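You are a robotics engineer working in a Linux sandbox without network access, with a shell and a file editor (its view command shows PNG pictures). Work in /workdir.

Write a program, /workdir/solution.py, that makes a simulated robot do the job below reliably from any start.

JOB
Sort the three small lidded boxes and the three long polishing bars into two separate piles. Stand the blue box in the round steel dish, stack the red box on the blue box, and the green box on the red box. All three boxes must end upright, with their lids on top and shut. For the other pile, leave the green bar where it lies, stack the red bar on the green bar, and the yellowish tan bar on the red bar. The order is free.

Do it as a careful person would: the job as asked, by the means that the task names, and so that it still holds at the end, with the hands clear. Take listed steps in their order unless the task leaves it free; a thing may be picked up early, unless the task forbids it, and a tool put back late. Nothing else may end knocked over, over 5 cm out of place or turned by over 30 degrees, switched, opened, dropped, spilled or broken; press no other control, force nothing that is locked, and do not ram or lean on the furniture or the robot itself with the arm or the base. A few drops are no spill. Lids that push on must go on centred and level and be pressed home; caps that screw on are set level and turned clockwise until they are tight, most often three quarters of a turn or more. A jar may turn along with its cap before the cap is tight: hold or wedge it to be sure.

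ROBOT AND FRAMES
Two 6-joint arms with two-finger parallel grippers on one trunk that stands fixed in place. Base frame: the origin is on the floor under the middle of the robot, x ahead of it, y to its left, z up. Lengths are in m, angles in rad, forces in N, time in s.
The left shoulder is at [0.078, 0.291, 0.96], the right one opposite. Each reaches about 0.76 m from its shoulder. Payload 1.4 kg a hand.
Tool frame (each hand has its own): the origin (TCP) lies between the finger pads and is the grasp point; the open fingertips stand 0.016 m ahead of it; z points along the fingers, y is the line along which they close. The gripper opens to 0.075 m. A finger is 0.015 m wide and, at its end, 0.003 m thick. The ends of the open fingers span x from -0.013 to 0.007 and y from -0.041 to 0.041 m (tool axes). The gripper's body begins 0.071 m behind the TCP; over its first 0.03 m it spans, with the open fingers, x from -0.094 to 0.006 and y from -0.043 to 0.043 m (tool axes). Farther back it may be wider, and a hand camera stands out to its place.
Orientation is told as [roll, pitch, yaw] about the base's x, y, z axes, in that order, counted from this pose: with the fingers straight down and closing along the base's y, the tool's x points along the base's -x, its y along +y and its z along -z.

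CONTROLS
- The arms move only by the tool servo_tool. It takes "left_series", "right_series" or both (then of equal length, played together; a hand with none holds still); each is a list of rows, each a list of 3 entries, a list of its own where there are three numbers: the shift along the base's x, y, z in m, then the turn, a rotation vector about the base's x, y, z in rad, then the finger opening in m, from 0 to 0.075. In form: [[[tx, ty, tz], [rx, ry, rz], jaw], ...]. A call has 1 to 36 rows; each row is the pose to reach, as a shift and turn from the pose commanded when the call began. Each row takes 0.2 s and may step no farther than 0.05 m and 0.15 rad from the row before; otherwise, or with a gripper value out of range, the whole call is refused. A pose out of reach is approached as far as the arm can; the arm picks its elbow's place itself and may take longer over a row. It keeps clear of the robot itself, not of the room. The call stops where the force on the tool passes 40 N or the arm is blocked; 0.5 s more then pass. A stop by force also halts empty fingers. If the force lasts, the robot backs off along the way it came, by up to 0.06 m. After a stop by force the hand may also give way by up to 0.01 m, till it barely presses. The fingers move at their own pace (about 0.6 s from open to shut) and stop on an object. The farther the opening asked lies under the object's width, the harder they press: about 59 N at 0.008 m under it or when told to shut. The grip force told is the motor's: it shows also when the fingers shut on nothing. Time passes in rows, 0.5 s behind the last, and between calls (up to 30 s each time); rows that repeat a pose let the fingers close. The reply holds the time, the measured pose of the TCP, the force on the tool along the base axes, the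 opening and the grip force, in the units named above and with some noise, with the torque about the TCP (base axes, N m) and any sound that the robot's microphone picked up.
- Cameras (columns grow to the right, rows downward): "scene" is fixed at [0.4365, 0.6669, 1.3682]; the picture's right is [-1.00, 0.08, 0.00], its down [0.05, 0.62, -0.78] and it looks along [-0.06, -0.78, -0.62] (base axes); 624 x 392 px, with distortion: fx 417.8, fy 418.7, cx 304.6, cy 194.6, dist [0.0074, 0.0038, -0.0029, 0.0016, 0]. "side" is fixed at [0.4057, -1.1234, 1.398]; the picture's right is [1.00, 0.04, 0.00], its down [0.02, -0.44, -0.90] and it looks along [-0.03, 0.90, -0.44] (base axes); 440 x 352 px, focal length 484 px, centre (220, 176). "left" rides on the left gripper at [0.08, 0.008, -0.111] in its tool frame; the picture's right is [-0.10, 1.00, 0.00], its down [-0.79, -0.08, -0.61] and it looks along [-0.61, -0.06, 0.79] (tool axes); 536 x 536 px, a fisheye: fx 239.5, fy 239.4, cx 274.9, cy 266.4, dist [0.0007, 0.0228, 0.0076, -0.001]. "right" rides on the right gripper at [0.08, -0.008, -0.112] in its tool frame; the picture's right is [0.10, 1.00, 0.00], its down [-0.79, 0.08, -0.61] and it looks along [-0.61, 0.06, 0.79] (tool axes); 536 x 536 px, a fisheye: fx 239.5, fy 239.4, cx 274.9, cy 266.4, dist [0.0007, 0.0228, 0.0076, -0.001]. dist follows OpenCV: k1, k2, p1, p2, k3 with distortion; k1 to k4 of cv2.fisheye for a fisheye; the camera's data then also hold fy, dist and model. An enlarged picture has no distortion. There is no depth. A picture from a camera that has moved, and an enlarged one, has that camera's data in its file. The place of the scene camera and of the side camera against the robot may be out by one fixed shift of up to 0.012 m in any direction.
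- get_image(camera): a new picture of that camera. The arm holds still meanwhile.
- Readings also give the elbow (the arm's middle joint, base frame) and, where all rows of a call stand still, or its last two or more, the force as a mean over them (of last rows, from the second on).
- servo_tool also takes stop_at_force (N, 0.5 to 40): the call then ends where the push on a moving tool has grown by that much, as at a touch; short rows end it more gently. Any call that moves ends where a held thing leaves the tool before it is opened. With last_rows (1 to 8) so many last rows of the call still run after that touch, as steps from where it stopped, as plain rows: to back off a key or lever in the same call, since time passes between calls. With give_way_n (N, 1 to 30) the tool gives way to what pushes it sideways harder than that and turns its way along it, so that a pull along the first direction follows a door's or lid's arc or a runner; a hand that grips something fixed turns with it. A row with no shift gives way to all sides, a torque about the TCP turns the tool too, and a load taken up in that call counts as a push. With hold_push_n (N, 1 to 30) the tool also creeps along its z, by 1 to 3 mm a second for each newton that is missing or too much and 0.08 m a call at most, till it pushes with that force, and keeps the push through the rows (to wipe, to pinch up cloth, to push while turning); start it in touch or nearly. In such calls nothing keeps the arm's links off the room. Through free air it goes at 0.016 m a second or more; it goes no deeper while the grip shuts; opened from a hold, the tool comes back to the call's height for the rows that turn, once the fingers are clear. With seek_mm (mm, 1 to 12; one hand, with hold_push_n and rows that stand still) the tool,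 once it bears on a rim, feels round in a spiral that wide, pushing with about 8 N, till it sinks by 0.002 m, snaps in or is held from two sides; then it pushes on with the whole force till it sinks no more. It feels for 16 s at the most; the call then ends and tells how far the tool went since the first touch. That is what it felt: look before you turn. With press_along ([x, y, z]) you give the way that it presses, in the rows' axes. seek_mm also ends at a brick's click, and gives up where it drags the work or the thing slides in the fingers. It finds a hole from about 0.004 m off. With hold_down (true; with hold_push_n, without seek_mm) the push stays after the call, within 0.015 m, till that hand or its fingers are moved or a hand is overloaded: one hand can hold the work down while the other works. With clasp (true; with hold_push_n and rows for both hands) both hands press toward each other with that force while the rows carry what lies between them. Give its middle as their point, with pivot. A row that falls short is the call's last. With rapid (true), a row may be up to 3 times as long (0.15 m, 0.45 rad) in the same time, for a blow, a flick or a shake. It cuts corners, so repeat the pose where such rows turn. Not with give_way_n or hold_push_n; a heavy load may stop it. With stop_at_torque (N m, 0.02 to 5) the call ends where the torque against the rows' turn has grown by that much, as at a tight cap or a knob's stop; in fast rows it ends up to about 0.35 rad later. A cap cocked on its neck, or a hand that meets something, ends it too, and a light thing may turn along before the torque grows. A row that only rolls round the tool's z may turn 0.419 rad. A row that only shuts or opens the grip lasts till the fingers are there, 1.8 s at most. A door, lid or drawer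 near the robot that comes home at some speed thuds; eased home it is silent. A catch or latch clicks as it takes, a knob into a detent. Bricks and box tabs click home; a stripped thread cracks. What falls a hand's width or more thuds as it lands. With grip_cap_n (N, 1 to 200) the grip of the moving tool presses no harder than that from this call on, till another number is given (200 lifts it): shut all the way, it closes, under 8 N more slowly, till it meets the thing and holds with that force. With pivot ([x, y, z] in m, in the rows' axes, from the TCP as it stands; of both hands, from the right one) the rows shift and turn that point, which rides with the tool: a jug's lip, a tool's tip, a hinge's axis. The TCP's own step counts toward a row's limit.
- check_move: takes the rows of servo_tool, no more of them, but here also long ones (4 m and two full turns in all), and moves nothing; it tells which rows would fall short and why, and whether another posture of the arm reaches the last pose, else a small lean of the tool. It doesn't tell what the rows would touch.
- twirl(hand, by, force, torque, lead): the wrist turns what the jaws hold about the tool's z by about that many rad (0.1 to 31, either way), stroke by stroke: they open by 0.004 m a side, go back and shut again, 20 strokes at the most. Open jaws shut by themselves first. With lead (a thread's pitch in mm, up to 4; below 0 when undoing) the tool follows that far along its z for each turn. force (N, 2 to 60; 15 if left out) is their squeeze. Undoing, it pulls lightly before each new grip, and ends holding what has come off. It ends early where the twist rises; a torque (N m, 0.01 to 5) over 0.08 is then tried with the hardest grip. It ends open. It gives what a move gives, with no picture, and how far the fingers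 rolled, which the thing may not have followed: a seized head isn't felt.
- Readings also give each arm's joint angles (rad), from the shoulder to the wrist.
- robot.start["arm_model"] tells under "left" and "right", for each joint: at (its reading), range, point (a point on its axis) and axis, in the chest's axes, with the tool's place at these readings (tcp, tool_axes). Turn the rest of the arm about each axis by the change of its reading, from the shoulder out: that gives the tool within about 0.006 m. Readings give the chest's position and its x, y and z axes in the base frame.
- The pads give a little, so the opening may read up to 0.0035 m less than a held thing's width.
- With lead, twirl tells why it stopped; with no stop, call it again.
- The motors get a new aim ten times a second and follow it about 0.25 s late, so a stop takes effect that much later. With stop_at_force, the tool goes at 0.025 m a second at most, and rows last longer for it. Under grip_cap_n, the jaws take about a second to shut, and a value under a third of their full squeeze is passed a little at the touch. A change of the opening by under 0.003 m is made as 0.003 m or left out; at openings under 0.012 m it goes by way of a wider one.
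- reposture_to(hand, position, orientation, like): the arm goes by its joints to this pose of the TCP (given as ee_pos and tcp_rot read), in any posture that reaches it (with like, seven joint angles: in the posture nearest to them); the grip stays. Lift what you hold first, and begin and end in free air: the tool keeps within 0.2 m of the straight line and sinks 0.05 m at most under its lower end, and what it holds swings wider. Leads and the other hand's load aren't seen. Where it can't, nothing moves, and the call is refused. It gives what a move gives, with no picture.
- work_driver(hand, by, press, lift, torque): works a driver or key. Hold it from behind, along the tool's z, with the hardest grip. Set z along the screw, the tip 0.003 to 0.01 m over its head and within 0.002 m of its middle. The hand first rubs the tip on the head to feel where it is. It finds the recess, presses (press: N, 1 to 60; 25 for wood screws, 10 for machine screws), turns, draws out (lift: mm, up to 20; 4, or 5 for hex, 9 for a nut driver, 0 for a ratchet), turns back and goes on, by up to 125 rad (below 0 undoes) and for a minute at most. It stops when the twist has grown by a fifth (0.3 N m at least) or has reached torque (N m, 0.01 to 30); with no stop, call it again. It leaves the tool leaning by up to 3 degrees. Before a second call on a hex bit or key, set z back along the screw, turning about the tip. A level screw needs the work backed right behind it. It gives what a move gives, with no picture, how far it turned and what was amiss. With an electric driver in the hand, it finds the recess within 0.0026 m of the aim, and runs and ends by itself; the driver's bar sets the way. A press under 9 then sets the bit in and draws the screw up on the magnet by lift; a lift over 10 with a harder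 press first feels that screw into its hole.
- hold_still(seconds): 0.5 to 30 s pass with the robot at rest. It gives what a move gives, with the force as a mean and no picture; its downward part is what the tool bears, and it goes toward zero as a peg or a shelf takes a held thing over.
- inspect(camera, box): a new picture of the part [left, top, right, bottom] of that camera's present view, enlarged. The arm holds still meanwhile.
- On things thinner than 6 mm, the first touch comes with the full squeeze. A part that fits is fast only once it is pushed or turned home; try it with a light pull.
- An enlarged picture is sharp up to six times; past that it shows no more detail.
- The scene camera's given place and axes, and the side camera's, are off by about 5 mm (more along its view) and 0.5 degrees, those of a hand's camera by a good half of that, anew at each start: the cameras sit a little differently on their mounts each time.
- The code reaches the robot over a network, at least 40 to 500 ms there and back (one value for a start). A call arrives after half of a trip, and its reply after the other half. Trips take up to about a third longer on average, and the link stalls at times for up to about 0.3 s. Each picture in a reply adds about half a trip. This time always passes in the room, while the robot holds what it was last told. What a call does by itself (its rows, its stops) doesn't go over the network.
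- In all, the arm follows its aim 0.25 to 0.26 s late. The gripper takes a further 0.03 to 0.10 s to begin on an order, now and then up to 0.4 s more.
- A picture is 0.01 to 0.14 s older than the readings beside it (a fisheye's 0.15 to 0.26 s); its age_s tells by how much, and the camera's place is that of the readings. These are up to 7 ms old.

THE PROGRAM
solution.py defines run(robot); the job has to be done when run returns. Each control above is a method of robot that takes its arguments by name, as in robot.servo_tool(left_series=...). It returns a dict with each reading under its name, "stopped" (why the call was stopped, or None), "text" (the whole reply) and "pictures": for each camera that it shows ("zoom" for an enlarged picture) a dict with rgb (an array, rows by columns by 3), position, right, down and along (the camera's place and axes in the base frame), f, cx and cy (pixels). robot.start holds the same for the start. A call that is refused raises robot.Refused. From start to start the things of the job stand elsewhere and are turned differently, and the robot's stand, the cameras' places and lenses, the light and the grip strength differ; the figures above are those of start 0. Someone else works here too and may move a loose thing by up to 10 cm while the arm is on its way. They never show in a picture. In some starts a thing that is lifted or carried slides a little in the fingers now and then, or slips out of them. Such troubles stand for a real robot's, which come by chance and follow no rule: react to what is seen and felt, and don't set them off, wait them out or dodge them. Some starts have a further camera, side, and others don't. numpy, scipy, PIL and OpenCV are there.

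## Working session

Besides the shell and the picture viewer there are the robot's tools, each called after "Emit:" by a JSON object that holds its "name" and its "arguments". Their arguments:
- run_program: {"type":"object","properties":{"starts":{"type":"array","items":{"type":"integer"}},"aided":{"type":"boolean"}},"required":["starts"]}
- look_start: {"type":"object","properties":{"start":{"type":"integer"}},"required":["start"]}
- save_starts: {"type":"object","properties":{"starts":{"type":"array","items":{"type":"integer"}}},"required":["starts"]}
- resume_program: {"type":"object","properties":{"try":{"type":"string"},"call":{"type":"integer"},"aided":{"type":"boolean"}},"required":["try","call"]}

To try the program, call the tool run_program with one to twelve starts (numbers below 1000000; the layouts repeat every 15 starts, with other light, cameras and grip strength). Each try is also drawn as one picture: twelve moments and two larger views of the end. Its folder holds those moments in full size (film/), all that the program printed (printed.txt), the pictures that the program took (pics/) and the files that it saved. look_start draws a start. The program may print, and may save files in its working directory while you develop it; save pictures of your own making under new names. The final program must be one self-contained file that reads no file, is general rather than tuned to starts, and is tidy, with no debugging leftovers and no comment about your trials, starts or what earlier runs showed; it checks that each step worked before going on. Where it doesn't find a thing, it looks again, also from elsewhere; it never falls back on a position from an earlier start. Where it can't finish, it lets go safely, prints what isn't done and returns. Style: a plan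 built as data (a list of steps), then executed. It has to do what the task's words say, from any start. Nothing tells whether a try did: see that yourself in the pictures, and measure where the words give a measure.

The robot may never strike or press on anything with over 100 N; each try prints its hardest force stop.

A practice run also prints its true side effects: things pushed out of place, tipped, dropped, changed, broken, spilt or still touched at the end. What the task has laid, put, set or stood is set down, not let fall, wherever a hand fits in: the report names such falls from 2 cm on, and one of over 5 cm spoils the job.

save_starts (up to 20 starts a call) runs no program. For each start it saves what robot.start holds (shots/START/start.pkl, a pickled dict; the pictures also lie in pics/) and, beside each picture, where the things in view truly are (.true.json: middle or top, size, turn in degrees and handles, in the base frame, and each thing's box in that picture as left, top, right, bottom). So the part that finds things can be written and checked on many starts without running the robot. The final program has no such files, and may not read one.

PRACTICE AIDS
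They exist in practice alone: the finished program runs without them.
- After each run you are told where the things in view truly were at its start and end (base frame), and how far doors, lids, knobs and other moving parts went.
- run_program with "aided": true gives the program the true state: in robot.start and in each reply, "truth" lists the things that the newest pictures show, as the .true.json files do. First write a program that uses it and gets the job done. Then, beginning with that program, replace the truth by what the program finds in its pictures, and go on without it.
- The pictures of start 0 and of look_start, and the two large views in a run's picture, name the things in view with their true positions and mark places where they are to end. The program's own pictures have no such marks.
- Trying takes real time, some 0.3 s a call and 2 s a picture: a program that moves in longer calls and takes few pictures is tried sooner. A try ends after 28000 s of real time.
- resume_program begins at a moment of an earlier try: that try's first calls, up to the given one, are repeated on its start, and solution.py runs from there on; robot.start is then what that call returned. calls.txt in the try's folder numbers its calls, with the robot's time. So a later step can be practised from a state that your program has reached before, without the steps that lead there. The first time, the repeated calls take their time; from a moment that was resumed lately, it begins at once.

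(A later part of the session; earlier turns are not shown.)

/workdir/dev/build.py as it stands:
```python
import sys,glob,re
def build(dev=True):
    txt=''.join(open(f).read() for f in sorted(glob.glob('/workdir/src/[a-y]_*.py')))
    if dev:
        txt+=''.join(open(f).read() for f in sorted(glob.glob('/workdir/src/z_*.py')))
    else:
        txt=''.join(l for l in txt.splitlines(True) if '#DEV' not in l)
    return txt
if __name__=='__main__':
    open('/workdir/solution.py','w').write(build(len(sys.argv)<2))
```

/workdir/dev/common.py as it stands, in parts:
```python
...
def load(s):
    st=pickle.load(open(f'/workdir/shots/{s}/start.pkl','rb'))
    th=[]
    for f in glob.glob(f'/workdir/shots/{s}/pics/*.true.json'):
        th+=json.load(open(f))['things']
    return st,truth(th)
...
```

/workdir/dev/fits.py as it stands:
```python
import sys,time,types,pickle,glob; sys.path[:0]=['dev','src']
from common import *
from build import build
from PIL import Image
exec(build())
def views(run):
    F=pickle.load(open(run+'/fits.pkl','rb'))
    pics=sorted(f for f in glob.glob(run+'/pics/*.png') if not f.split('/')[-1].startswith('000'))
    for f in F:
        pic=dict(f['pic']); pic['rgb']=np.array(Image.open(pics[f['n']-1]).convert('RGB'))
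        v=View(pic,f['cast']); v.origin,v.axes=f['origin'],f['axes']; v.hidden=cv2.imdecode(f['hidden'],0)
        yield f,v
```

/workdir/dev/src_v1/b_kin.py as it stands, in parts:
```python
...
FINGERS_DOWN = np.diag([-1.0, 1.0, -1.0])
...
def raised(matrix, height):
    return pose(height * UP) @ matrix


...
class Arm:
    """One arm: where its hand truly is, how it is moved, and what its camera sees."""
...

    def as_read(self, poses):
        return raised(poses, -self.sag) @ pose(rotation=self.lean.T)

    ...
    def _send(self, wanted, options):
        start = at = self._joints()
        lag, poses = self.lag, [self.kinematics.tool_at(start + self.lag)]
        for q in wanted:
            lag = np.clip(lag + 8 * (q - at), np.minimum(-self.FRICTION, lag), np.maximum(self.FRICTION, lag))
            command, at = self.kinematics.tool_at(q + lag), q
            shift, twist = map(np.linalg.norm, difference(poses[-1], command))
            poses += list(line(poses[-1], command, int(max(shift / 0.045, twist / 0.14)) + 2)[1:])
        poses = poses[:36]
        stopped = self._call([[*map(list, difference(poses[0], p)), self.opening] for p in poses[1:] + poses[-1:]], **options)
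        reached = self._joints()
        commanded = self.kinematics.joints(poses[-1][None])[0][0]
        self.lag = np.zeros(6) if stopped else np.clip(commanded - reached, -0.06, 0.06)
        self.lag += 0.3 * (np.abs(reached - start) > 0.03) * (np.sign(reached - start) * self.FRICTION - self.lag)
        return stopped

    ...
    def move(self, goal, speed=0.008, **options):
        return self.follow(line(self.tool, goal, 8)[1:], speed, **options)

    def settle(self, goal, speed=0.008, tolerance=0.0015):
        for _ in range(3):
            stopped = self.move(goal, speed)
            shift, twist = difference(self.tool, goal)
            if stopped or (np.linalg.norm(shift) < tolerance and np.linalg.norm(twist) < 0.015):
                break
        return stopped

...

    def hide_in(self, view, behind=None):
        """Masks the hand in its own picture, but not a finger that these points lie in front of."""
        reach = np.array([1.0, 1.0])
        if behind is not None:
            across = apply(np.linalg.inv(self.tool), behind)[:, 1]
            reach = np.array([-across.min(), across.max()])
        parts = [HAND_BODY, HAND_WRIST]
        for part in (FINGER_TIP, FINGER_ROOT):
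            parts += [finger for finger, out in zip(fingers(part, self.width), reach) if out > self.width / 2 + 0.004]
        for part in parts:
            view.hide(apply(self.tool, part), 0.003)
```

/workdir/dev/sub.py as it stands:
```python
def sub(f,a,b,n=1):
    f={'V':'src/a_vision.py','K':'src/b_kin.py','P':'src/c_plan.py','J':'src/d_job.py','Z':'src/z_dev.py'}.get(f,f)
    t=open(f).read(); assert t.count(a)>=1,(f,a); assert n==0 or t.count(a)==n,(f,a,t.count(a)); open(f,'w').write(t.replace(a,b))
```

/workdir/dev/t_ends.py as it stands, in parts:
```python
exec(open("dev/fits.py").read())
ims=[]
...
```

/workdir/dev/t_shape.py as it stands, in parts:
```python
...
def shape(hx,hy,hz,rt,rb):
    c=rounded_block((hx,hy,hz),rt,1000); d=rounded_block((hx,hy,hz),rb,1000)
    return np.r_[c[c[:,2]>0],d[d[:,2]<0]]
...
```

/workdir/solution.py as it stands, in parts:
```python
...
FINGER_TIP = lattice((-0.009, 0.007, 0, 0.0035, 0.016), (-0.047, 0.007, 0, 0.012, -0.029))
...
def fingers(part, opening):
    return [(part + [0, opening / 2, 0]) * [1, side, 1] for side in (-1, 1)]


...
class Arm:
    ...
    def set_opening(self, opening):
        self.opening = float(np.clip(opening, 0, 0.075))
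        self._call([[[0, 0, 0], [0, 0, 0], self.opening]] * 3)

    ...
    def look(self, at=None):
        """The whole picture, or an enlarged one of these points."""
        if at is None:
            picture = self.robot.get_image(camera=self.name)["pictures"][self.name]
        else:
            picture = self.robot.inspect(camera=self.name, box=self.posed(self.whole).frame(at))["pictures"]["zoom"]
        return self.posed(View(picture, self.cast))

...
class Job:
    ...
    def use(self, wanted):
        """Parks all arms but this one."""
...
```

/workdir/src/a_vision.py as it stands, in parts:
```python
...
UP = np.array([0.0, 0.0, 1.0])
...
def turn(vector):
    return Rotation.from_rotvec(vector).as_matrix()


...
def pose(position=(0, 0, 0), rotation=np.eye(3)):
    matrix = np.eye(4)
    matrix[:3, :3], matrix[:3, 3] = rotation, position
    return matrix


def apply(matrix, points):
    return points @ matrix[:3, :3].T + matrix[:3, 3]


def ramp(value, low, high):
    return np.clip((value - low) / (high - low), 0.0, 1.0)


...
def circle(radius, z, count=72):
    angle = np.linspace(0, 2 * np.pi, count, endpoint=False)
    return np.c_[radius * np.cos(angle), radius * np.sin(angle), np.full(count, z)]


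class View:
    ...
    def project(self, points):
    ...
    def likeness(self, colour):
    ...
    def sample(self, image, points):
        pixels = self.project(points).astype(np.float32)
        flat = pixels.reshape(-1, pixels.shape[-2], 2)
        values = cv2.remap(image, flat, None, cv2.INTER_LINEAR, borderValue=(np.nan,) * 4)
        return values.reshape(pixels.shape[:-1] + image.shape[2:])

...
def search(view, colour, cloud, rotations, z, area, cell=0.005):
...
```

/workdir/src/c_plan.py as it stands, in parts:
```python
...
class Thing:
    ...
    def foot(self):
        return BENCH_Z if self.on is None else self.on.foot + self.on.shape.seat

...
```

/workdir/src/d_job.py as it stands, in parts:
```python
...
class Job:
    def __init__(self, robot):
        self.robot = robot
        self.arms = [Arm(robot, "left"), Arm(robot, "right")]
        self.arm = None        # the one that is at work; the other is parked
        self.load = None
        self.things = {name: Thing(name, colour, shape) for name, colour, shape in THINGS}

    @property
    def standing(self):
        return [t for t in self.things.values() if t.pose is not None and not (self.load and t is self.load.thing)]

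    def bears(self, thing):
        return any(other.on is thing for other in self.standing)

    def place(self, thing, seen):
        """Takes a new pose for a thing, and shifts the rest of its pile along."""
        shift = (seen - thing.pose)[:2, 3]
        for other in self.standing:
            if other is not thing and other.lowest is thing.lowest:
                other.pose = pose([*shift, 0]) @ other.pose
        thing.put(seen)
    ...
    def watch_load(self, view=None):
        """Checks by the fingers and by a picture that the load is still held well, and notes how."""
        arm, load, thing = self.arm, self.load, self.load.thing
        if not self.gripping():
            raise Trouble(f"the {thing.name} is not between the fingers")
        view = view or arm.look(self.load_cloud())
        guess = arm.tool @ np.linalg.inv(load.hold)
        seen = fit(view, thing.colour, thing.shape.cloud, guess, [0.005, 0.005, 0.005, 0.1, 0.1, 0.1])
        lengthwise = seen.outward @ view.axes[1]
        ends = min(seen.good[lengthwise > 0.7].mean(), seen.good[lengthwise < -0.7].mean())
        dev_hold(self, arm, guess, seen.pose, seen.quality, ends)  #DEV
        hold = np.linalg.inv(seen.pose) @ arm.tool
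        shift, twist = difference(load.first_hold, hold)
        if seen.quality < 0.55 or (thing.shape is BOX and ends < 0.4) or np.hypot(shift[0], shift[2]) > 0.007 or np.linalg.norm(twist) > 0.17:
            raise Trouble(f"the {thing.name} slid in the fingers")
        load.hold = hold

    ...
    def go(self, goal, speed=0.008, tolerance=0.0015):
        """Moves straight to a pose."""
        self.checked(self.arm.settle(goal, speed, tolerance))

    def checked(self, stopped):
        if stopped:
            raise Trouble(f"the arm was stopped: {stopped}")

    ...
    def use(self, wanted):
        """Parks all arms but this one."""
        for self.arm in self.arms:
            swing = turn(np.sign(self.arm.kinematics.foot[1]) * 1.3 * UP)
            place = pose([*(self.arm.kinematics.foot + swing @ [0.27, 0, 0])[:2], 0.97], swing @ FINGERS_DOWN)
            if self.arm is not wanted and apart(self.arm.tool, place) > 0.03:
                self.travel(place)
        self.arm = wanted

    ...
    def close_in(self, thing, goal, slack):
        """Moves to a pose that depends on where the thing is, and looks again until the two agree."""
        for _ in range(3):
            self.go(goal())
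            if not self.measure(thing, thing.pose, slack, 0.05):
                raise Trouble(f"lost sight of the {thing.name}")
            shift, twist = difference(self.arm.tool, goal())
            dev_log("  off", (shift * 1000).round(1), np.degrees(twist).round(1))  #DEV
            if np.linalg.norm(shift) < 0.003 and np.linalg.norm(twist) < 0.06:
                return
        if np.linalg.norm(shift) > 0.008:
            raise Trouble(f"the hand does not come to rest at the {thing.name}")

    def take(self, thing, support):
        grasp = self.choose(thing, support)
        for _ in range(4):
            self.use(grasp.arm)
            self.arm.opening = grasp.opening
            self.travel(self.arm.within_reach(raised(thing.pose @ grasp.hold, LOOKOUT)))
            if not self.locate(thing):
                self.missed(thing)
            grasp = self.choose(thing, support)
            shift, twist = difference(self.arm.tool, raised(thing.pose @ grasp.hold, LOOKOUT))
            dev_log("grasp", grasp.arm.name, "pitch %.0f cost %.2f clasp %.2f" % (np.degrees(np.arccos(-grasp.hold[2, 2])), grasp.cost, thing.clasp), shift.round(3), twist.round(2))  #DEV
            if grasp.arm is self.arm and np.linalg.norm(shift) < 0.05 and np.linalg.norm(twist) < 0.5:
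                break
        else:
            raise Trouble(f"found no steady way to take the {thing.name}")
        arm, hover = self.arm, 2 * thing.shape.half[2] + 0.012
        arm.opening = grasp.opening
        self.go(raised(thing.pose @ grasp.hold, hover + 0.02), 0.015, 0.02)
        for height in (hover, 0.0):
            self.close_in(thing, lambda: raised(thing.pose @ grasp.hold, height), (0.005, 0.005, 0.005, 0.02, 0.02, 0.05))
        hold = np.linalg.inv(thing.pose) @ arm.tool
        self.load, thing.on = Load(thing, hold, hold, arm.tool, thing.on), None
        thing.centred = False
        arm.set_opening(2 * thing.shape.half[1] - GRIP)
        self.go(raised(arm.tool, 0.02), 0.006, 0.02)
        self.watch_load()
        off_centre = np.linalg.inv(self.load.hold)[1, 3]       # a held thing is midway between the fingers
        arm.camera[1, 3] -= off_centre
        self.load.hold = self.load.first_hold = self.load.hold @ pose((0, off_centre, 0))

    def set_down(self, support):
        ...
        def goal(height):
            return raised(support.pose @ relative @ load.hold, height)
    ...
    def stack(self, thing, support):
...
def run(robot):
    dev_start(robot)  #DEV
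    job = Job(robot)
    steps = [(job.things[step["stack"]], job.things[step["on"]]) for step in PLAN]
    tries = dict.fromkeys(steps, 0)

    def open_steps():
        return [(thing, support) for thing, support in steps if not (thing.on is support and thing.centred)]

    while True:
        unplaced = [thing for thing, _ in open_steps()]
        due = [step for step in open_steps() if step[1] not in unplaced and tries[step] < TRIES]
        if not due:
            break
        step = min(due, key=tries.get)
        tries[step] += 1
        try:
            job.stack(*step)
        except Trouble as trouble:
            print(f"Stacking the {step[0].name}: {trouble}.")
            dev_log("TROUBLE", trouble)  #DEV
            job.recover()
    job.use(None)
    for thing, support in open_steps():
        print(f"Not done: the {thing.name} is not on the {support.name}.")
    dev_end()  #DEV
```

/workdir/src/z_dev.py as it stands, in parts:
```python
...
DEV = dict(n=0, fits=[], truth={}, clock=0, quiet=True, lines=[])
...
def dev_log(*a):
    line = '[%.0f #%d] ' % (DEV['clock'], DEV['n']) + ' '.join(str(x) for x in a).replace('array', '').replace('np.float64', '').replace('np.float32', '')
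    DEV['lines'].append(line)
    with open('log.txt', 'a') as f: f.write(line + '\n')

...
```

View /workdir/view/a.png

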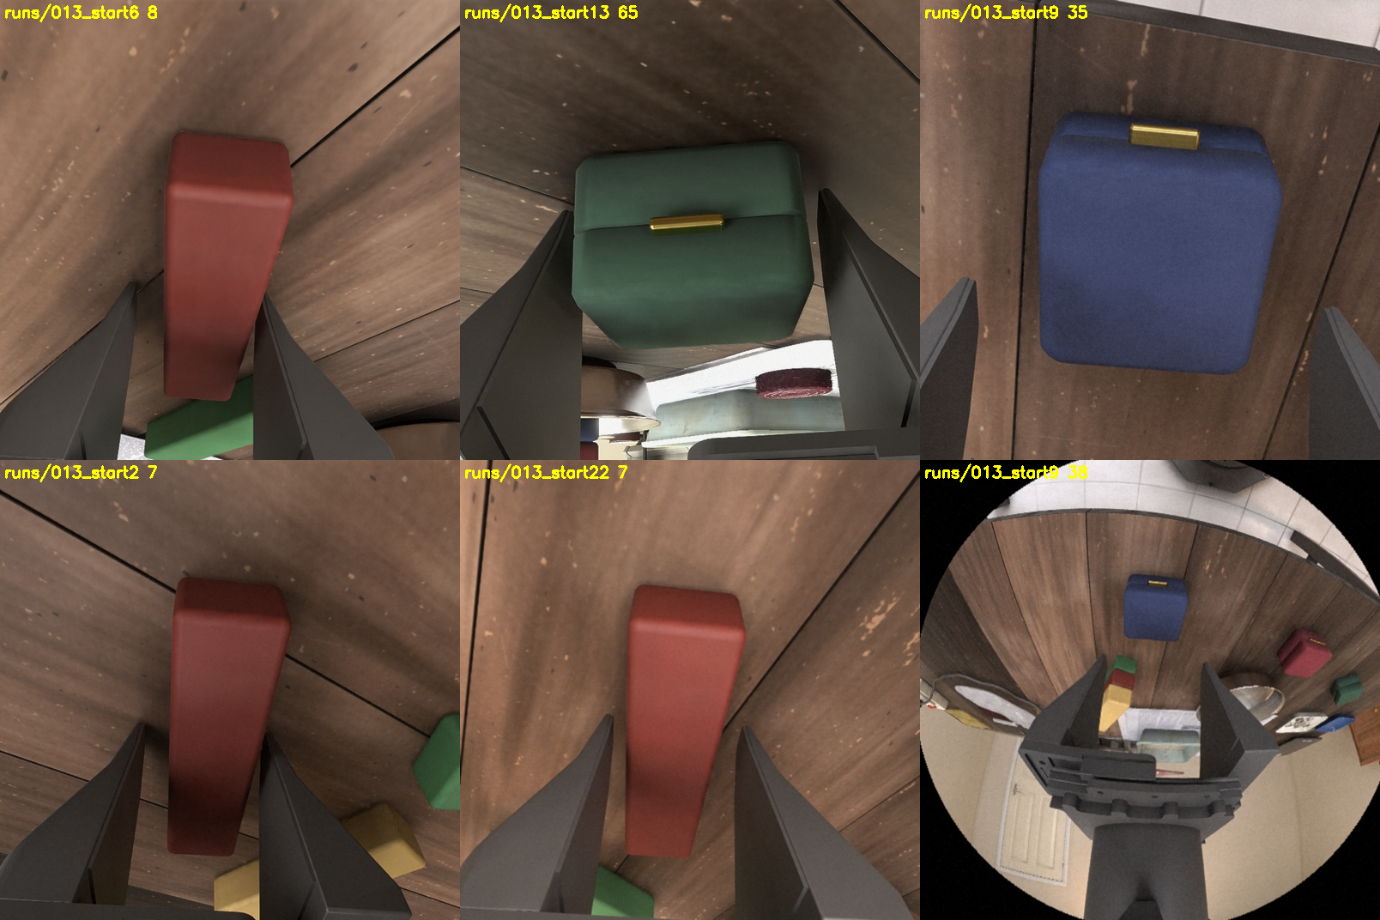

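```bash
cd /workdir; cat > dev/t_tips.py <<'E'
exec(open("dev/fits.py").read())
ims=[]
for s,a in [(6,'right'),(13,'left'),(2,'right'),(22,'right'),(9,'right'),(0,'left'),(1,'left'),(3,'right')]:
    st,T=load(s); arm=Arm(types.SimpleNamespace(start=st),a)
    v=arm.whole
    tips=apply(arm.tool,np.array([[0.007,y*k,0.016] for k in(-1,1) for y in (0.0375,0.041)]))
    px=v.project(tips); c=px.mean(0).round().astype(int)
    x0,y0=c[0]-85,c[1]-20
    im=cv2.resize(v.picture['rgb'][y0:y0+60,x0:x0+170,::-1],None,fx=4,fy=4,interpolation=cv2.INTER_CUBIC)
    for p in px: cv2.circle(im,tuple(((p-[x0,y0]+.5)*4).astype(int).tolist()),2,(0,255,0),-1)
    cv2.putText(im,'%d %s'%(s,a),(300,20),0,.6,(0,255,255),2); ims.append(im)
    print(s,a,arm.camera[:3,3].round(4),v.picture['f'],arm.width)
cv2.imwrite('view/a.png',np.vstack([np.hstack(ims[i:i+2]) for i in range(0,8,2)]))
E
python dev/t_tips.py
```

```text
6 right [ 0.0796 -0.0075 -0.1097] 239.5 0.0749
13 left [ 0.0813  0.0083 -0.111 ] 239.5 0.075
2 right [ 0.0806 -0.0078 -0.1106] 239.5 0.0751
22 right [ 0.08   -0.0081 -0.1108] 239.5 0.075
9 right [ 0.0798 -0.0076 -0.1105] 239.5 0.075
0 left [ 0.08    0.0082 -0.1116] 239.5 0.075
1 left [ 0.0802  0.0087 -0.1116] 239.5 0.0749
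3 right [ 0.0803 -0.0079 -0.1106] 239.5 0.075
```

View /workdir/view/a.png

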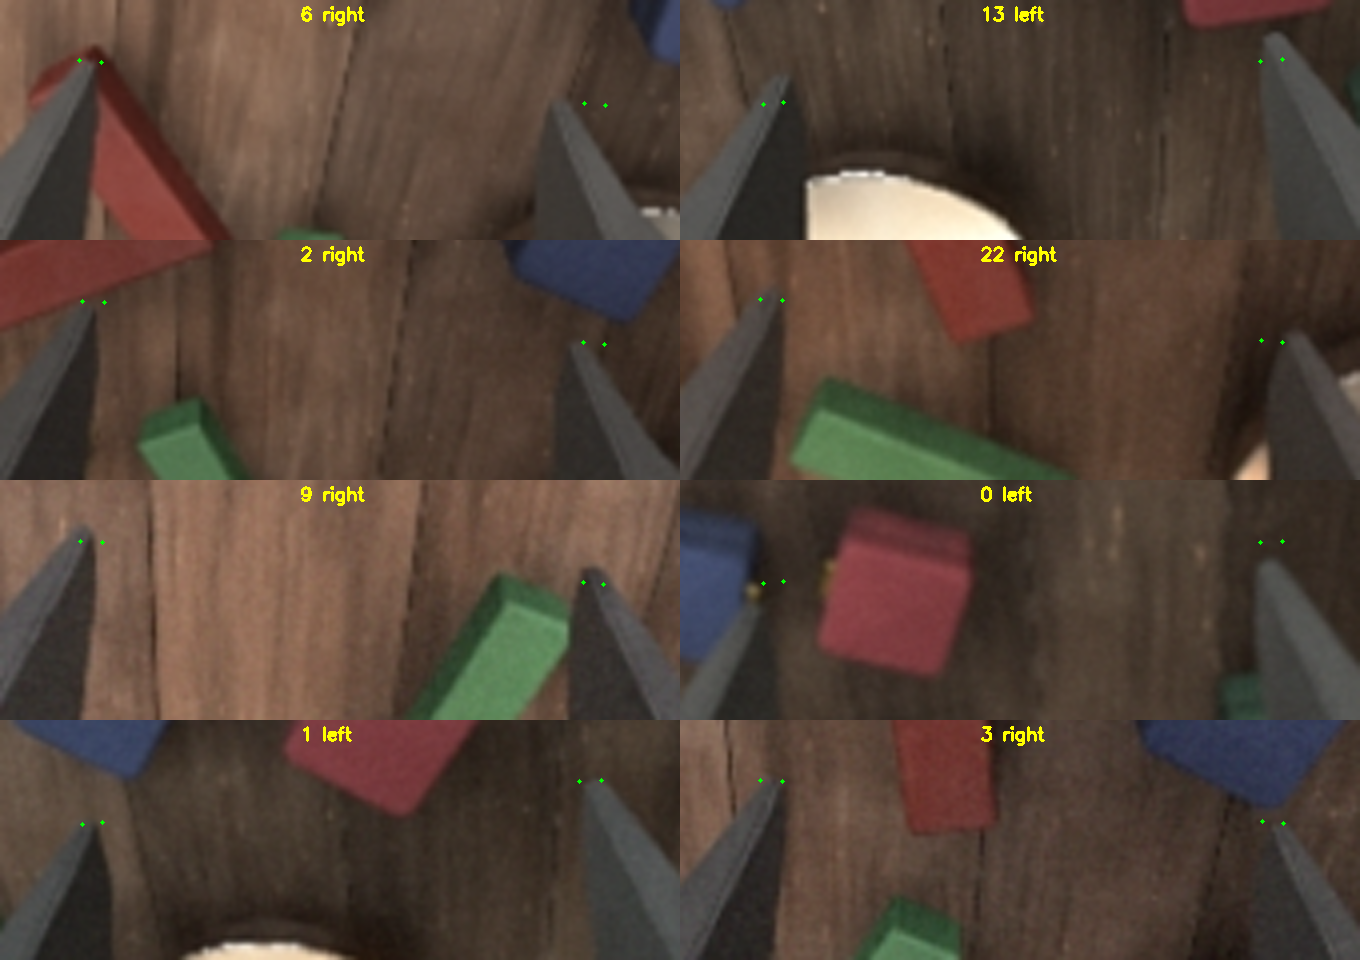

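```bash
cd /workdir; python dev/build.py; cp solution.py dev/sol_013.py; cat >> solution.py <<'E'

def run(robot):
    job = Job(robot)
    job.use(None)
    out = {}
    for arm in job.arms:
        cloud = apply(arm.tool, np.concatenate(fingers(FINGER_TIP, 0.075)))
        for w in (0.075, 0.0, 0.075):
            arm.set_opening(w)
            v = arm.look(cloud)
            out.setdefault(arm.name, []).append(dict(pic=v.picture, tool=arm.tool, camera=arm.camera, width=arm.width, cast=arm.cast))
    pickle.dump(out, open('tips.pkl', 'wb'))
E
echo ok
```

```text
ok
```

Emit:
{"name": "run_program", "arguments": {"starts": [6,13,0,22], "aided": true}}

```text
start 6: the program ran to its end; ended at 29 s after 17 calls; force stops 0; side effects: none; picture: runs/014_start6/film.png
truly, at the start (base frame, m): ring box middle [0.289, 0.074, 0.77], turned -1.0 degrees; steel parts dish middle [0.448, 0.087, 0.781], turned -137.0 degrees; ring box middle [0.334, 0.256, 0.77], turned -54.0 degrees; blue ring box lid middle [0.289, 0.074, 0.791], turned to -0.0 degrees (shut 0.0, open 95.0); ring box middle [0.447, 0.272, 0.77], turned 116.0 degrees; red ring box lid middle [0.334, 0.256, 0.791], turned to -0.0 degrees (shut 0.0, open 95.0); red rouge bar middle [0.42, -0.126, 0.772], turned 127.0 degrees; green compound bar middle [0.498, -0.048, 0.772], turned -89.0 degrees; new tan compound bar middle [0.288, -0.227, 0.772], turned 53.0 degrees; green ring box lid middle [0.447, 0.272, 0.791], turned to -0.0 degrees (shut 0.0, open 95.0); mid-size patterned cast silver ring middle [0.57, 0.328, 0.77], turned 174.0 degrees; small cast silver signet ring middle [0.566, 0.366, 0.768], turned -119.0 degrees; casting dish middle [0.585, 0.35, 0.769], turned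 94.0 degrees; small narrow plain cast silver ring middle [0.604, 0.318, 0.768], turned -27.0 degrees; mid-size cast silver signet ring middle [0.603, 0.351, 0.769], turned 40.0 degrees; large wide plain cast silver ring middle [0.598, 0.383, 0.769], turned 107.0 degrees
truly, at the end (base frame, m): ring box middle [0.289, 0.074, 0.77], turned -1.0 degrees; steel parts dish middle [0.448, 0.087, 0.781], turned -137.0 degrees; ring box middle [0.334, 0.256, 0.77], turned -54.0 degrees; blue ring box lid middle [0.289, 0.074, 0.791], turned to -0.0 degrees (shut 0.0, open 95.0); ring box middle [0.447, 0.272, 0.77], turned 116.0 degrees; red ring box lid middle [0.334, 0.256, 0.791], turned to -0.0 degrees (shut 0.0, open 95.0); red rouge bar middle [0.42, -0.126, 0.772], turned 127.0 degrees; green compound bar middle [0.498, -0.048, 0.772], turned -89.0 degrees; new tan compound bar middle [0.288, -0.227, 0.772], turned 53.0 degrees
truly, parts that move: blue ring box lid turns from 0 (shut) to 95 (open) degrees: -0 at the start, -0 to -0 on the way, -0 at the end; red ring box lid turns from 0 (shut) to 95 (open) degrees: -0 at the start, -0 to -0 on the way, -0 at the end; green ring box lid turns from 0 (shut) to 95 (open) degrees: -0 at the start, -0 to -0 on the way, -0 at the end

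start 13: the program ran to its end; ended at 28 s after 18 calls; force stops 0; side effects: none; picture: runs/014_start13/film.png
truly, at the start (base frame, m): ring box middle [0.298, -0.04, 0.77], turned -145.0 degrees; steel parts dish middle [0.48, -0.01, 0.781], turned 90.0 degrees; ring box middle [0.321, 0.14, 0.77], turned -80.0 degrees; blue ring box lid middle [0.298, -0.04, 0.791], turned to -0.0 degrees (shut 0.0, open 95.0); ring box middle [0.396, 0.226, 0.77], turned -133.0 degrees; red ring box lid middle [0.321, 0.14, 0.791], turned to -0.0 degrees (shut 0.0, open 95.0); red rouge bar middle [0.356, -0.148, 0.772], turned 1.0 degrees; green compound bar middle [0.478, -0.22, 0.772], turned -112.0 degrees; new tan compound bar middle [0.399, -0.358, 0.772], turned -132.0 degrees; green ring box lid middle [0.396, 0.226, 0.791], turned to -0.0 degrees (shut 0.0, open 95.0); motor cord middle [0.591, -0.512, 0.782]; mid-size patterned cast silver ring middle [0.57, 0.228, 0.77], turned 174.0 degrees; small cast silver signet ring middle [0.566, 0.266, 0.768], turned -119.0 degrees; casting dish middle [0.585, 0.25, 0.769], turned 94.0 degrees; small narrow plain cast silver ring middle [0.604, 0.218, 0.768], turned -27.0 degrees; plastic bag middle [0.662, -0.522, 0.766]
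truly, at the end (base frame, m): ring box middle [0.298, -0.04, 0.77], turned -145.0 degrees; steel parts dish middle [0.48, -0.01, 0.781], turned 90.0 degrees; ring box middle [0.321, 0.14, 0.77], turned -80.0 degrees; blue ring box lid middle [0.298, -0.04, 0.791], turned to -0.0 degrees (shut 0.0, open 95.0); ring box middle [0.396, 0.226, 0.77], turned -133.0 degrees; red ring box lid middle [0.321, 0.14, 0.791], turned to -0.0 degrees (shut 0.0, open 95.0); red rouge bar middle [0.356, -0.148, 0.772], turned 1.0 degrees; green compound bar middle [0.478, -0.22, 0.772], turned -112.0 degrees; new tan compound bar middle [0.399, -0.358, 0.772], turned -132.0 degrees
truly, parts that move: blue ring box lid turns from 0 (shut) to 95 (open) degrees: -0 at the start, -0 to -0 on the way, -0 at the end; red ring box lid turns from 0 (shut) to 95 (open) degrees: -0 at the start, -0 to -0 on the way, -0 at the end; green ring box lid turns from 0 (shut) to 95 (open) degrees: -0 at the start, -0 to -0 on the way, -0 at the end

start 0: the program ran to its end; ended at 29 s after 18 calls; force stops 0; side effects: none; picture: runs/014_start0/film.png
truly, at the start (base frame, m): ring box middle [0.409, 0.021, 0.77], turned 159.0 degrees; steel parts dish middle [0.579, 0.063, 0.781], turned 5.0 degrees; ring box middle [0.424, 0.109, 0.77], turned -23.0 degrees; blue ring box lid middle [0.409, 0.021, 0.791], turned to -0.0 degrees (shut 0.0, open 95.0); ring box middle [0.523, 0.28, 0.77], turned -85.0 degrees; red ring box lid middle [0.424, 0.109, 0.791], turned to -0.0 degrees (shut 0.0, open 95.0); red rouge bar middle [0.414, -0.073, 0.772], turned 73.0 degrees; green compound bar middle [0.571, -0.155, 0.772], turned 140.0 degrees; new tan compound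 bar middle [0.418, -0.336, 0.772], turned -43.0 degrees; green ring box lid middle [0.523, 0.28, 0.791], turned to -0.0 degrees (shut 0.0, open 95.0)
truly, at the end (base frame, m): ring box middle [0.409, 0.021, 0.77], turned 159.0 degrees; steel parts dish middle [0.579, 0.063, 0.781], turned 5.0 degrees; ring box middle [0.424, 0.109, 0.77], turned -23.0 degrees; blue ring box lid middle [0.409, 0.021, 0.791], turned to -0.0 degrees (shut 0.0, open 95.0); ring box middle [0.523, 0.28, 0.77], turned -85.0 degrees; red ring box lid middle [0.424, 0.109, 0.791], turned to -0.0 degrees (shut 0.0, open 95.0); red rouge bar middle [0.414, -0.073, 0.772], turned 73.0 degrees; green compound bar middle [0.571, -0.155, 0.772], turned 140.0 degrees; new tan compound bar middle [0.418, -0.336, 0.772], turned -43.0 degrees
truly, parts that move: blue ring box lid turns from 0 (shut) to 95 (open) degrees: -0 at the start, -0 to -0 on the way, -0 at the end; red ring box lid turns from 0 (shut) to 95 (open) degrees: -0 at the start, -0 to -0 on the way, -0 at the end; green ring box lid turns from 0 (shut) to 95 (open) degrees: -0 at the start, -0 to -0 on the way, -0 at the end

start 22: the program ran to its end; ended at 28 s after 18 calls; force stops 0; side effects: none; picture: runs/014_start22/film.png
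truly, at the start (base frame, m): ring box middle [0.296, 0.013, 0.77], turned -96.0 degrees; steel parts dish middle [0.473, 0.057, 0.781], turned -89.0 degrees; ring box middle [0.336, 0.184, 0.77], turned 127.0 degrees; blue ring box lid middle [0.296, 0.013, 0.791], turned to -0.0 degrees (shut 0.0, open 95.0); ring box middle [0.379, 0.268, 0.77], turned 84.0 degrees; red ring box lid middle [0.336, 0.184, 0.791], turned to -0.0 degrees (shut 0.0, open 95.0); red rouge bar middle [0.354, -0.118, 0.772], turned 110.0 degrees; green compound bar middle [0.475, -0.12, 0.772], turned -29.0 degrees; new tan compound bar middle [0.424, -0.235, 0.772], turned -81.0 degrees; green ring box lid middle [0.379, 0.268, 0.791], turned to -0.0 degrees (shut 0.0, open 95.0); mid-size patterned cast silver ring middle [0.57, 0.278, 0.77], turned 174.0 degrees; small cast silver signet ring middle [0.566, 0.316, 0.768], turned -119.0 degrees; small narrow plain cast silver ring middle [0.604, 0.268, 0.768], turned -27.0 degrees; casting dish middle [0.585, 0.3, 0.769], turned 94.0 degrees; mid-size cast silver signet ring middle [0.603, 0.301, 0.769], turned 40.0 degrees; large wide plain cast silver ring middle [0.598, 0.333, 0.769], turned 107.0 degrees
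truly, at the end (base frame, m): ring box middle [0.296, 0.013, 0.77], turned -96.0 degrees; steel parts dish middle [0.473, 0.057, 0.781], turned -89.0 degrees; ring box middle [0.336, 0.184, 0.77], turned 127.0 degrees; blue ring box lid middle [0.296, 0.013, 0.791], turned to -0.0 degrees (shut 0.0, open 95.0); ring box middle [0.379, 0.268, 0.77], turned 84.0 degrees; red ring box lid middle [0.336, 0.184, 0.791], turned to -0.0 degrees (shut 0.0, open 95.0); red rouge bar middle [0.354, -0.118, 0.772], turned 110.0 degrees; green compound bar middle [0.475, -0.12, 0.772], turned -29.0 degrees; new tan compound bar middle [0.424, -0.235, 0.772], turned -81.0 degrees; green ring box lid middle [0.379, 0.268, 0.791], turned to -0.0 degrees (shut 0.0, open 95.0)
truly, parts that move: blue ring box lid turns from 0 (shut) to 95 (open) degrees: -0 at the start, -0 to -0 on the way, -0 at the end; red ring box lid turns from 0 (shut) to 95 (open) degrees: -0 at the start, -0 to -0 on the way, -0 at the end; green ring box lid turns from 0 (shut) to 95 (open) degrees: -0 at the start, -0 to -0 on the way, -0 at the end
```

```bash
cd /workdir; python dev/build.py; cat > dev/t_tips.py <<'E'
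exec(open("dev/fits.py").read())
rows=[]
for s in (6,13,0,22):
    D=pickle.load(open(f'runs/014_start{s}/tips.pkl','rb')); r=[]
    for a in D:
        o,c,o2=[View(d['pic']) for d in D[a]]
        d=np.log(o2.rgb/c.rgb); d-=np.median(d,axis=(0,1))
        m=ramp(np.linalg.norm(d,axis=2),0.1,0.6)
        r+=[o2.picture['rgb'][...,::-1],np.repeat(m[...,None]*255,3,2).astype(np.uint8)]
        print(s,a,[d['width'] for d in D[a]],o.picture['f'],o.rgb.shape,np.abs(D[a][0]['tool']-D[a][2]['tool']).max().round(4))
    rows.append(np.hstack([cv2.resize(x,(340,340)) for x in r]))
cv2.imwrite('view/a.png',np.vstack(rows))
E
python dev/t_tips.py
```

```text
6 left [0.0749, 0.0, 0.0749] 370.4 (536, 536, 3) 0.0058
6 right [0.0749, 0.0, 0.0749] 358.2 (536, 536, 3) 0.0058
13 left [0.075, 0.0, 0.0748] 366.1 (536, 536, 3) 0.0037
13 right [0.075, 0.0, 0.075] 361.5 (536, 536, 3) 0.008
0 left [0.075, 0.0, 0.075] 368.7 (536, 536, 3) 0.0029
0 right [0.075, 0.0, 0.0747] 359.8 (536, 536, 3) 0.0047
22 left [0.075, 0.0, 0.075] 366.9 (536, 536, 3) 0.0034
22 right [0.075, 0.0, 0.075] 359.8 (536, 536, 3) 0.0025
```

View /workdir/view/a.png

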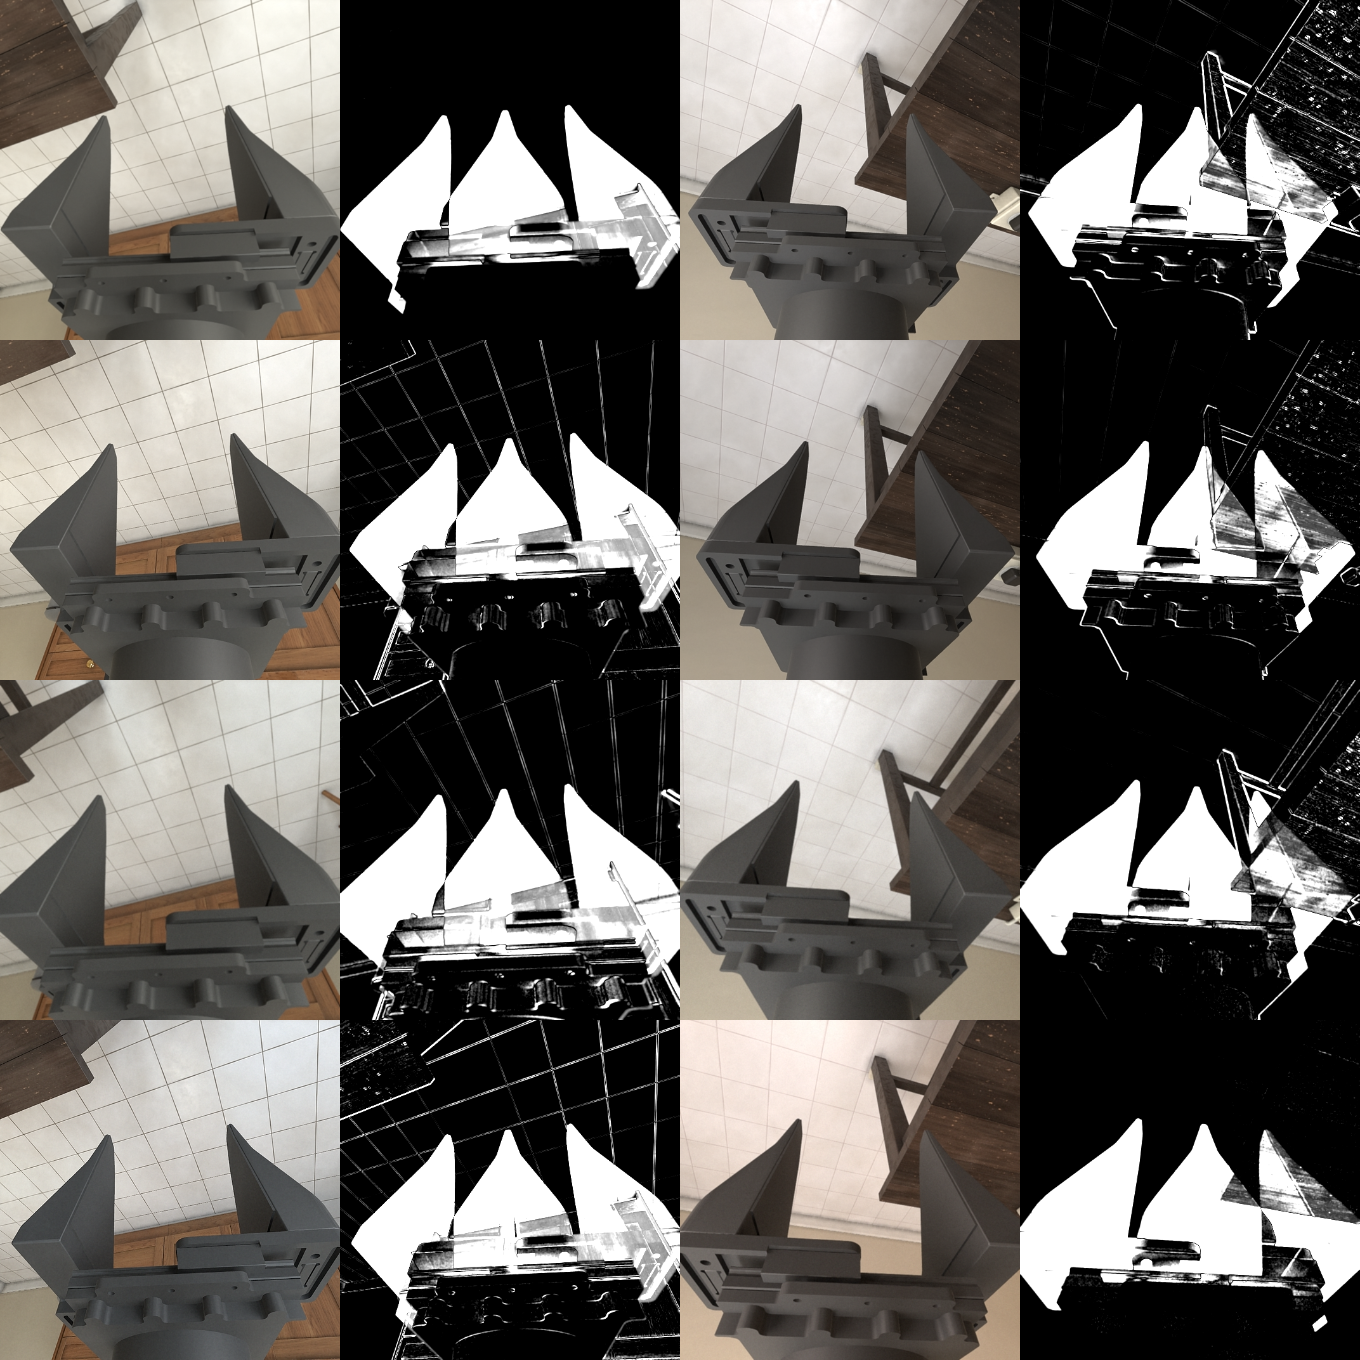

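```bash
cd /workdir; cat > dev/t_tips.py <<'E'
exec(open("dev/fits.py").read())
np.set_printoptions(precision=1,suppress=True,linewidth=200)
ims=[]
def tip(view,tool,y0):
    ys,zs=np.meshgrid(y0+np.arange(-0.012,0.012,0.0002),np.arange(0.0,0.04,0.0002))
    light=view.sample(view.likeness('bright'),apply(tool,np.stack([0*ys+0.007,ys,zs],-1)))
    lo,hi=np.percentile(light,[3,70])
    dark=cv2.morphologyEx((np.exp(light)<(np.exp(lo)+np.exp(hi))/2).astype(np.uint8),cv2.MORPH_OPEN,np.ones((5,5),np.uint8))>0
    end=zs[dark].max()
    out=[]
    for d in (0.002,0.004,0.006):
        row=dark&(abs(zs-end+d)<0.00015); out.append((ys[row].min(),ys[row].max()))
    ims.append(np.vstack([cv2.normalize(light,None,0,255,cv2.NORM_MINMAX),dark*255.])[::-1].astype(np.uint8))
    return end*1000,np.array(out)*1000
for s in (6,13,0,22):
    D=pickle.load(open(f'runs/014_start{s}/tips.pkl','rb'))
    for a in ['left']:
        R=[]
        for d,y0 in ((D[a][2],-0.039),(D[a][2],0.039),(D[a][1],0)):
            v=View(d['pic'],d['cast']); c=d['tool']@d['camera']; v.origin,v.axes=c[:3,3],c[:3,:3].T
            R.append(tip(v,d['tool'],y0))
        print(s,a,'z',np.array([r[0] for r in R]),'centre sep',R[1][1].mean(1)-R[0][1].mean(1),'outer sep - closed width',R[1][1][:,1]-R[0][1][:,0]-np.ptp(R[2][1],axis=1),'widths',np.ptp(R[0][1],axis=1),np.ptp(R[1][1],axis=1),np.ptp(R[2][1],axis=1))
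cv2.imwrite('view/a.png',np.hstack(ims))
E
python dev/t_tips.py
```

```text
6 left z [39.8  8.4  8.4] centre sep [80.7 80.1 79.7] outer sep - closed width [85.  84.4 84.2] widths [12.6 13.6 14.4] [3.6 4.2 5. ] [3.8 4.6 5.2]
13 left z [24.8 24.  24.4] centre sep [80.2 80.  79.6] outer sep - closed width [79.8 79.8 79.6] widths [3.8 4.6 5.8] [3.4 4.2 5. ] [4.  4.6 5.4]
0 left z [9.6 9.6 9.8] centre sep [78.  77.8 77.5] outer sep - closed width [77.8 77.8 77.6] widths [3.8 5.  6. ] [3.4 4.2 5. ] [3.8 4.6 5.4]
22 left z [11.4 11.8 11.6] centre sep [73.7 73.2 73.1] outer sep - closed width [73.4 73.2 73.2] widths [3.6 4.6 5.6] [3.4 4.2 5. ] [3.8 4.4 5.2]
```

View /workdir/view/a.png

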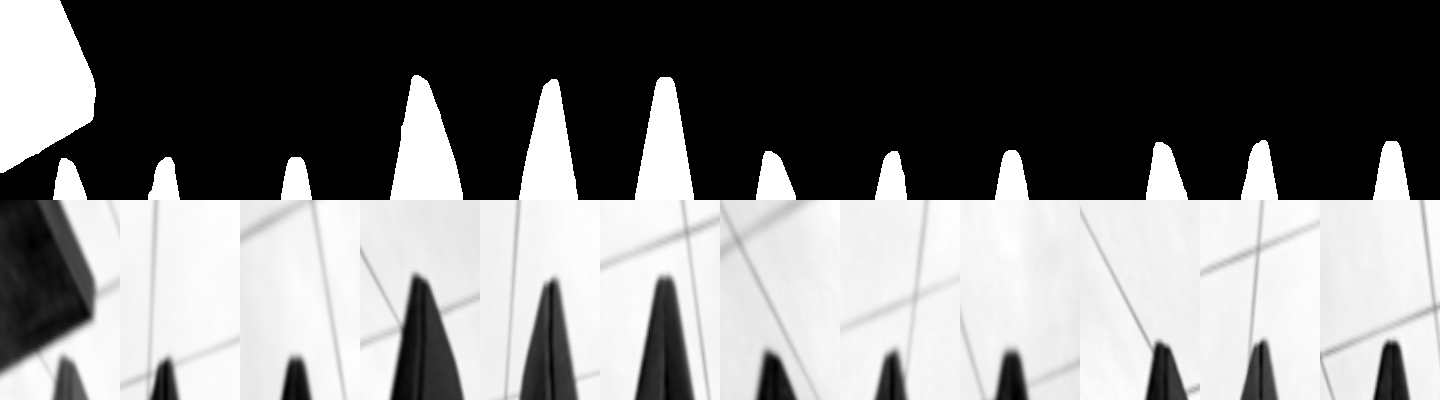

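```bash
cd /workdir; cat runs/013*/moves.txt | python -c "
import sys,re,numpy as np
F=np.array([eval(re.search(r'F (\[.*?\])',l).group(1)) for l in sys.stdin])
print(len(F),np.histogram(F[:,2],[-30,-10,-5,0,3,5,7,9,11,13,15,20,50]))"
python - <<'E'
exec(open('dev/sub.py').read())
sub('K',"""    def as_read(self, poses):""","""    @property
    def touching(self):
        \"\"\"Whether something pushes the hand up harder than the joints' friction can feign.\"\"\"
        return self.reading[self.name + "_contact_force"][2] > 11

    def as_read(self, poses):""")
sub('K',"        lag, poses = self.lag, [self.kinematics","        lag, poses = self.lag * (not self.touching), [self.kinematics")
sub('K',"            if stopped or (np.linalg.norm(shift)","            if stopped or self.touching or (np.linalg.norm(shift)")
sub('K',"""    def hide_in(self""",'''    def find_camera(self):
        """Corrects the camera's place on the hand by where its fingertips show against a light ground."""
        tips = np.array([[0.007, side * (self.width / 2 + 0.0002), 0.014] for side in (-1, 1)])
        ys, zs = np.meshgrid(np.arange(-0.014, 0.014, 0.0002), np.arange(-0.022, 0.026, 0.0002))
        patches = tips[:, None, None] + np.stack([0 * ys, ys, zs], -1)
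        view = self.look(apply(self.tool, patches.reshape(-1, 3)[::97]))
        seen = []
        for patch in patches:
            light = np.nan_to_num(view.sample(view.rgb[..., 1], apply(self.tool, patch)), nan=255)
            dark = cv2.morphologyEx(np.uint8(light < np.percentile(light, [2, 80]).mean()), cv2.MORPH_OPEN, np.ones((5, 5), np.uint8))
            labels = cv2.connectedComponents(dark)[1]
            finger = labels == np.bincount(labels[0], dark[0]).argmax()
            row = np.flatnonzero(finger.any(1))[-1] - 10       # 2 mm behind its end
            if not 0.002 < np.ptp(patch[row, finger[row], 1]) < 0.0055:
                dev_log("camera not found", self.name)  #DEV
                return False
            seen.append(patch[row, finger[row]].mean(0))
        scale = np.linalg.norm(tips[1] - tips[0]) / np.linalg.norm(seen[1] - seen[0])
        dev_log("camera", self.name, np.round(np.array(seen) * 1000, 1).tolist(), ((tips.mean(0) - scale * (np.mean(seen, 0) - self.camera[:3, 3]) - self.camera[:3, 3]) * 1000).round(1))  #DEV
        self.camera[:3, 3] = tips.mean(0) - scale * (np.mean(seen, 0) - self.camera[:3, 3])
        return True

    def hide_in(self''')
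sub('J',"""            swing = turn(np.sign(self.arm.kinematics.foot[1]) * 1.3 * UP)
            place = pose([*(self.arm.kinematics.foot + swing @ [0.27, 0, 0])[:2], 0.97], swing @ FINGERS_DOWN)
""","""            outward = np.sign(self.arm.kinematics.foot[1]) * UP
            place = pose([*(self.arm.kinematics.foot + turn(1.3 * outward) @ [0.27, 0, 0])[:2], 0.97], turn(1.9 * outward) @ FINGERS_DOWN)
""")
sub('J',"""            self.go(goal())
            if not self.measure""","""            self.go(goal())
            touched = self.arm.touching
            if touched:
                self.checked(self.arm.move(raised(self.arm.tool, 0.002)))
            if not self.measure""")
sub('J',"""            if np.linalg.norm(shift) < 0.003 and np.linalg.norm(twist) < 0.06:
                return
        if np.linalg.norm(shift) > 0.008:""","""            if touched or (np.linalg.norm(shift) < 0.003 and np.linalg.norm(twist) < 0.06):
                break
        if np.linalg.norm(shift) > 0.009:""")
sub('J',"2 * thing.shape.half[2] + 0.012\n","2 * thing.shape.half[2] + 0.007\n")
sub('J',"""        off_centre = np.linalg.inv(self.load.hold)[1, 3]       # a held thing is midway between the fingers
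        arm.camera[1, 3] -= off_centre
        self.load.hold = self.load.first_hold = self.load.hold @ pose((0, off_centre, 0))
""","")
sub('J',"> 0.007 or np.linalg.norm(twist) > 0.17","> 0.011 or np.linalg.norm(twist) > 0.25")
sub('J',"    tries = dict.fromkeys(steps, 0)\n","    tries = dict.fromkeys(steps, 0)\n    job.use(None)\n    for arm in job.arms:\n        arm.find_camera()\n")
E
python dev/build.py; python -c "import solution"
```

```text
1644 (array([  0,   3, 852, 662,  51,  22,  11,  10,   5,   2,   8,  18]), array([-30, -10,  -5,   0,   3,   5,   7,   9,  11,  13,  15,  20,  50]))
```

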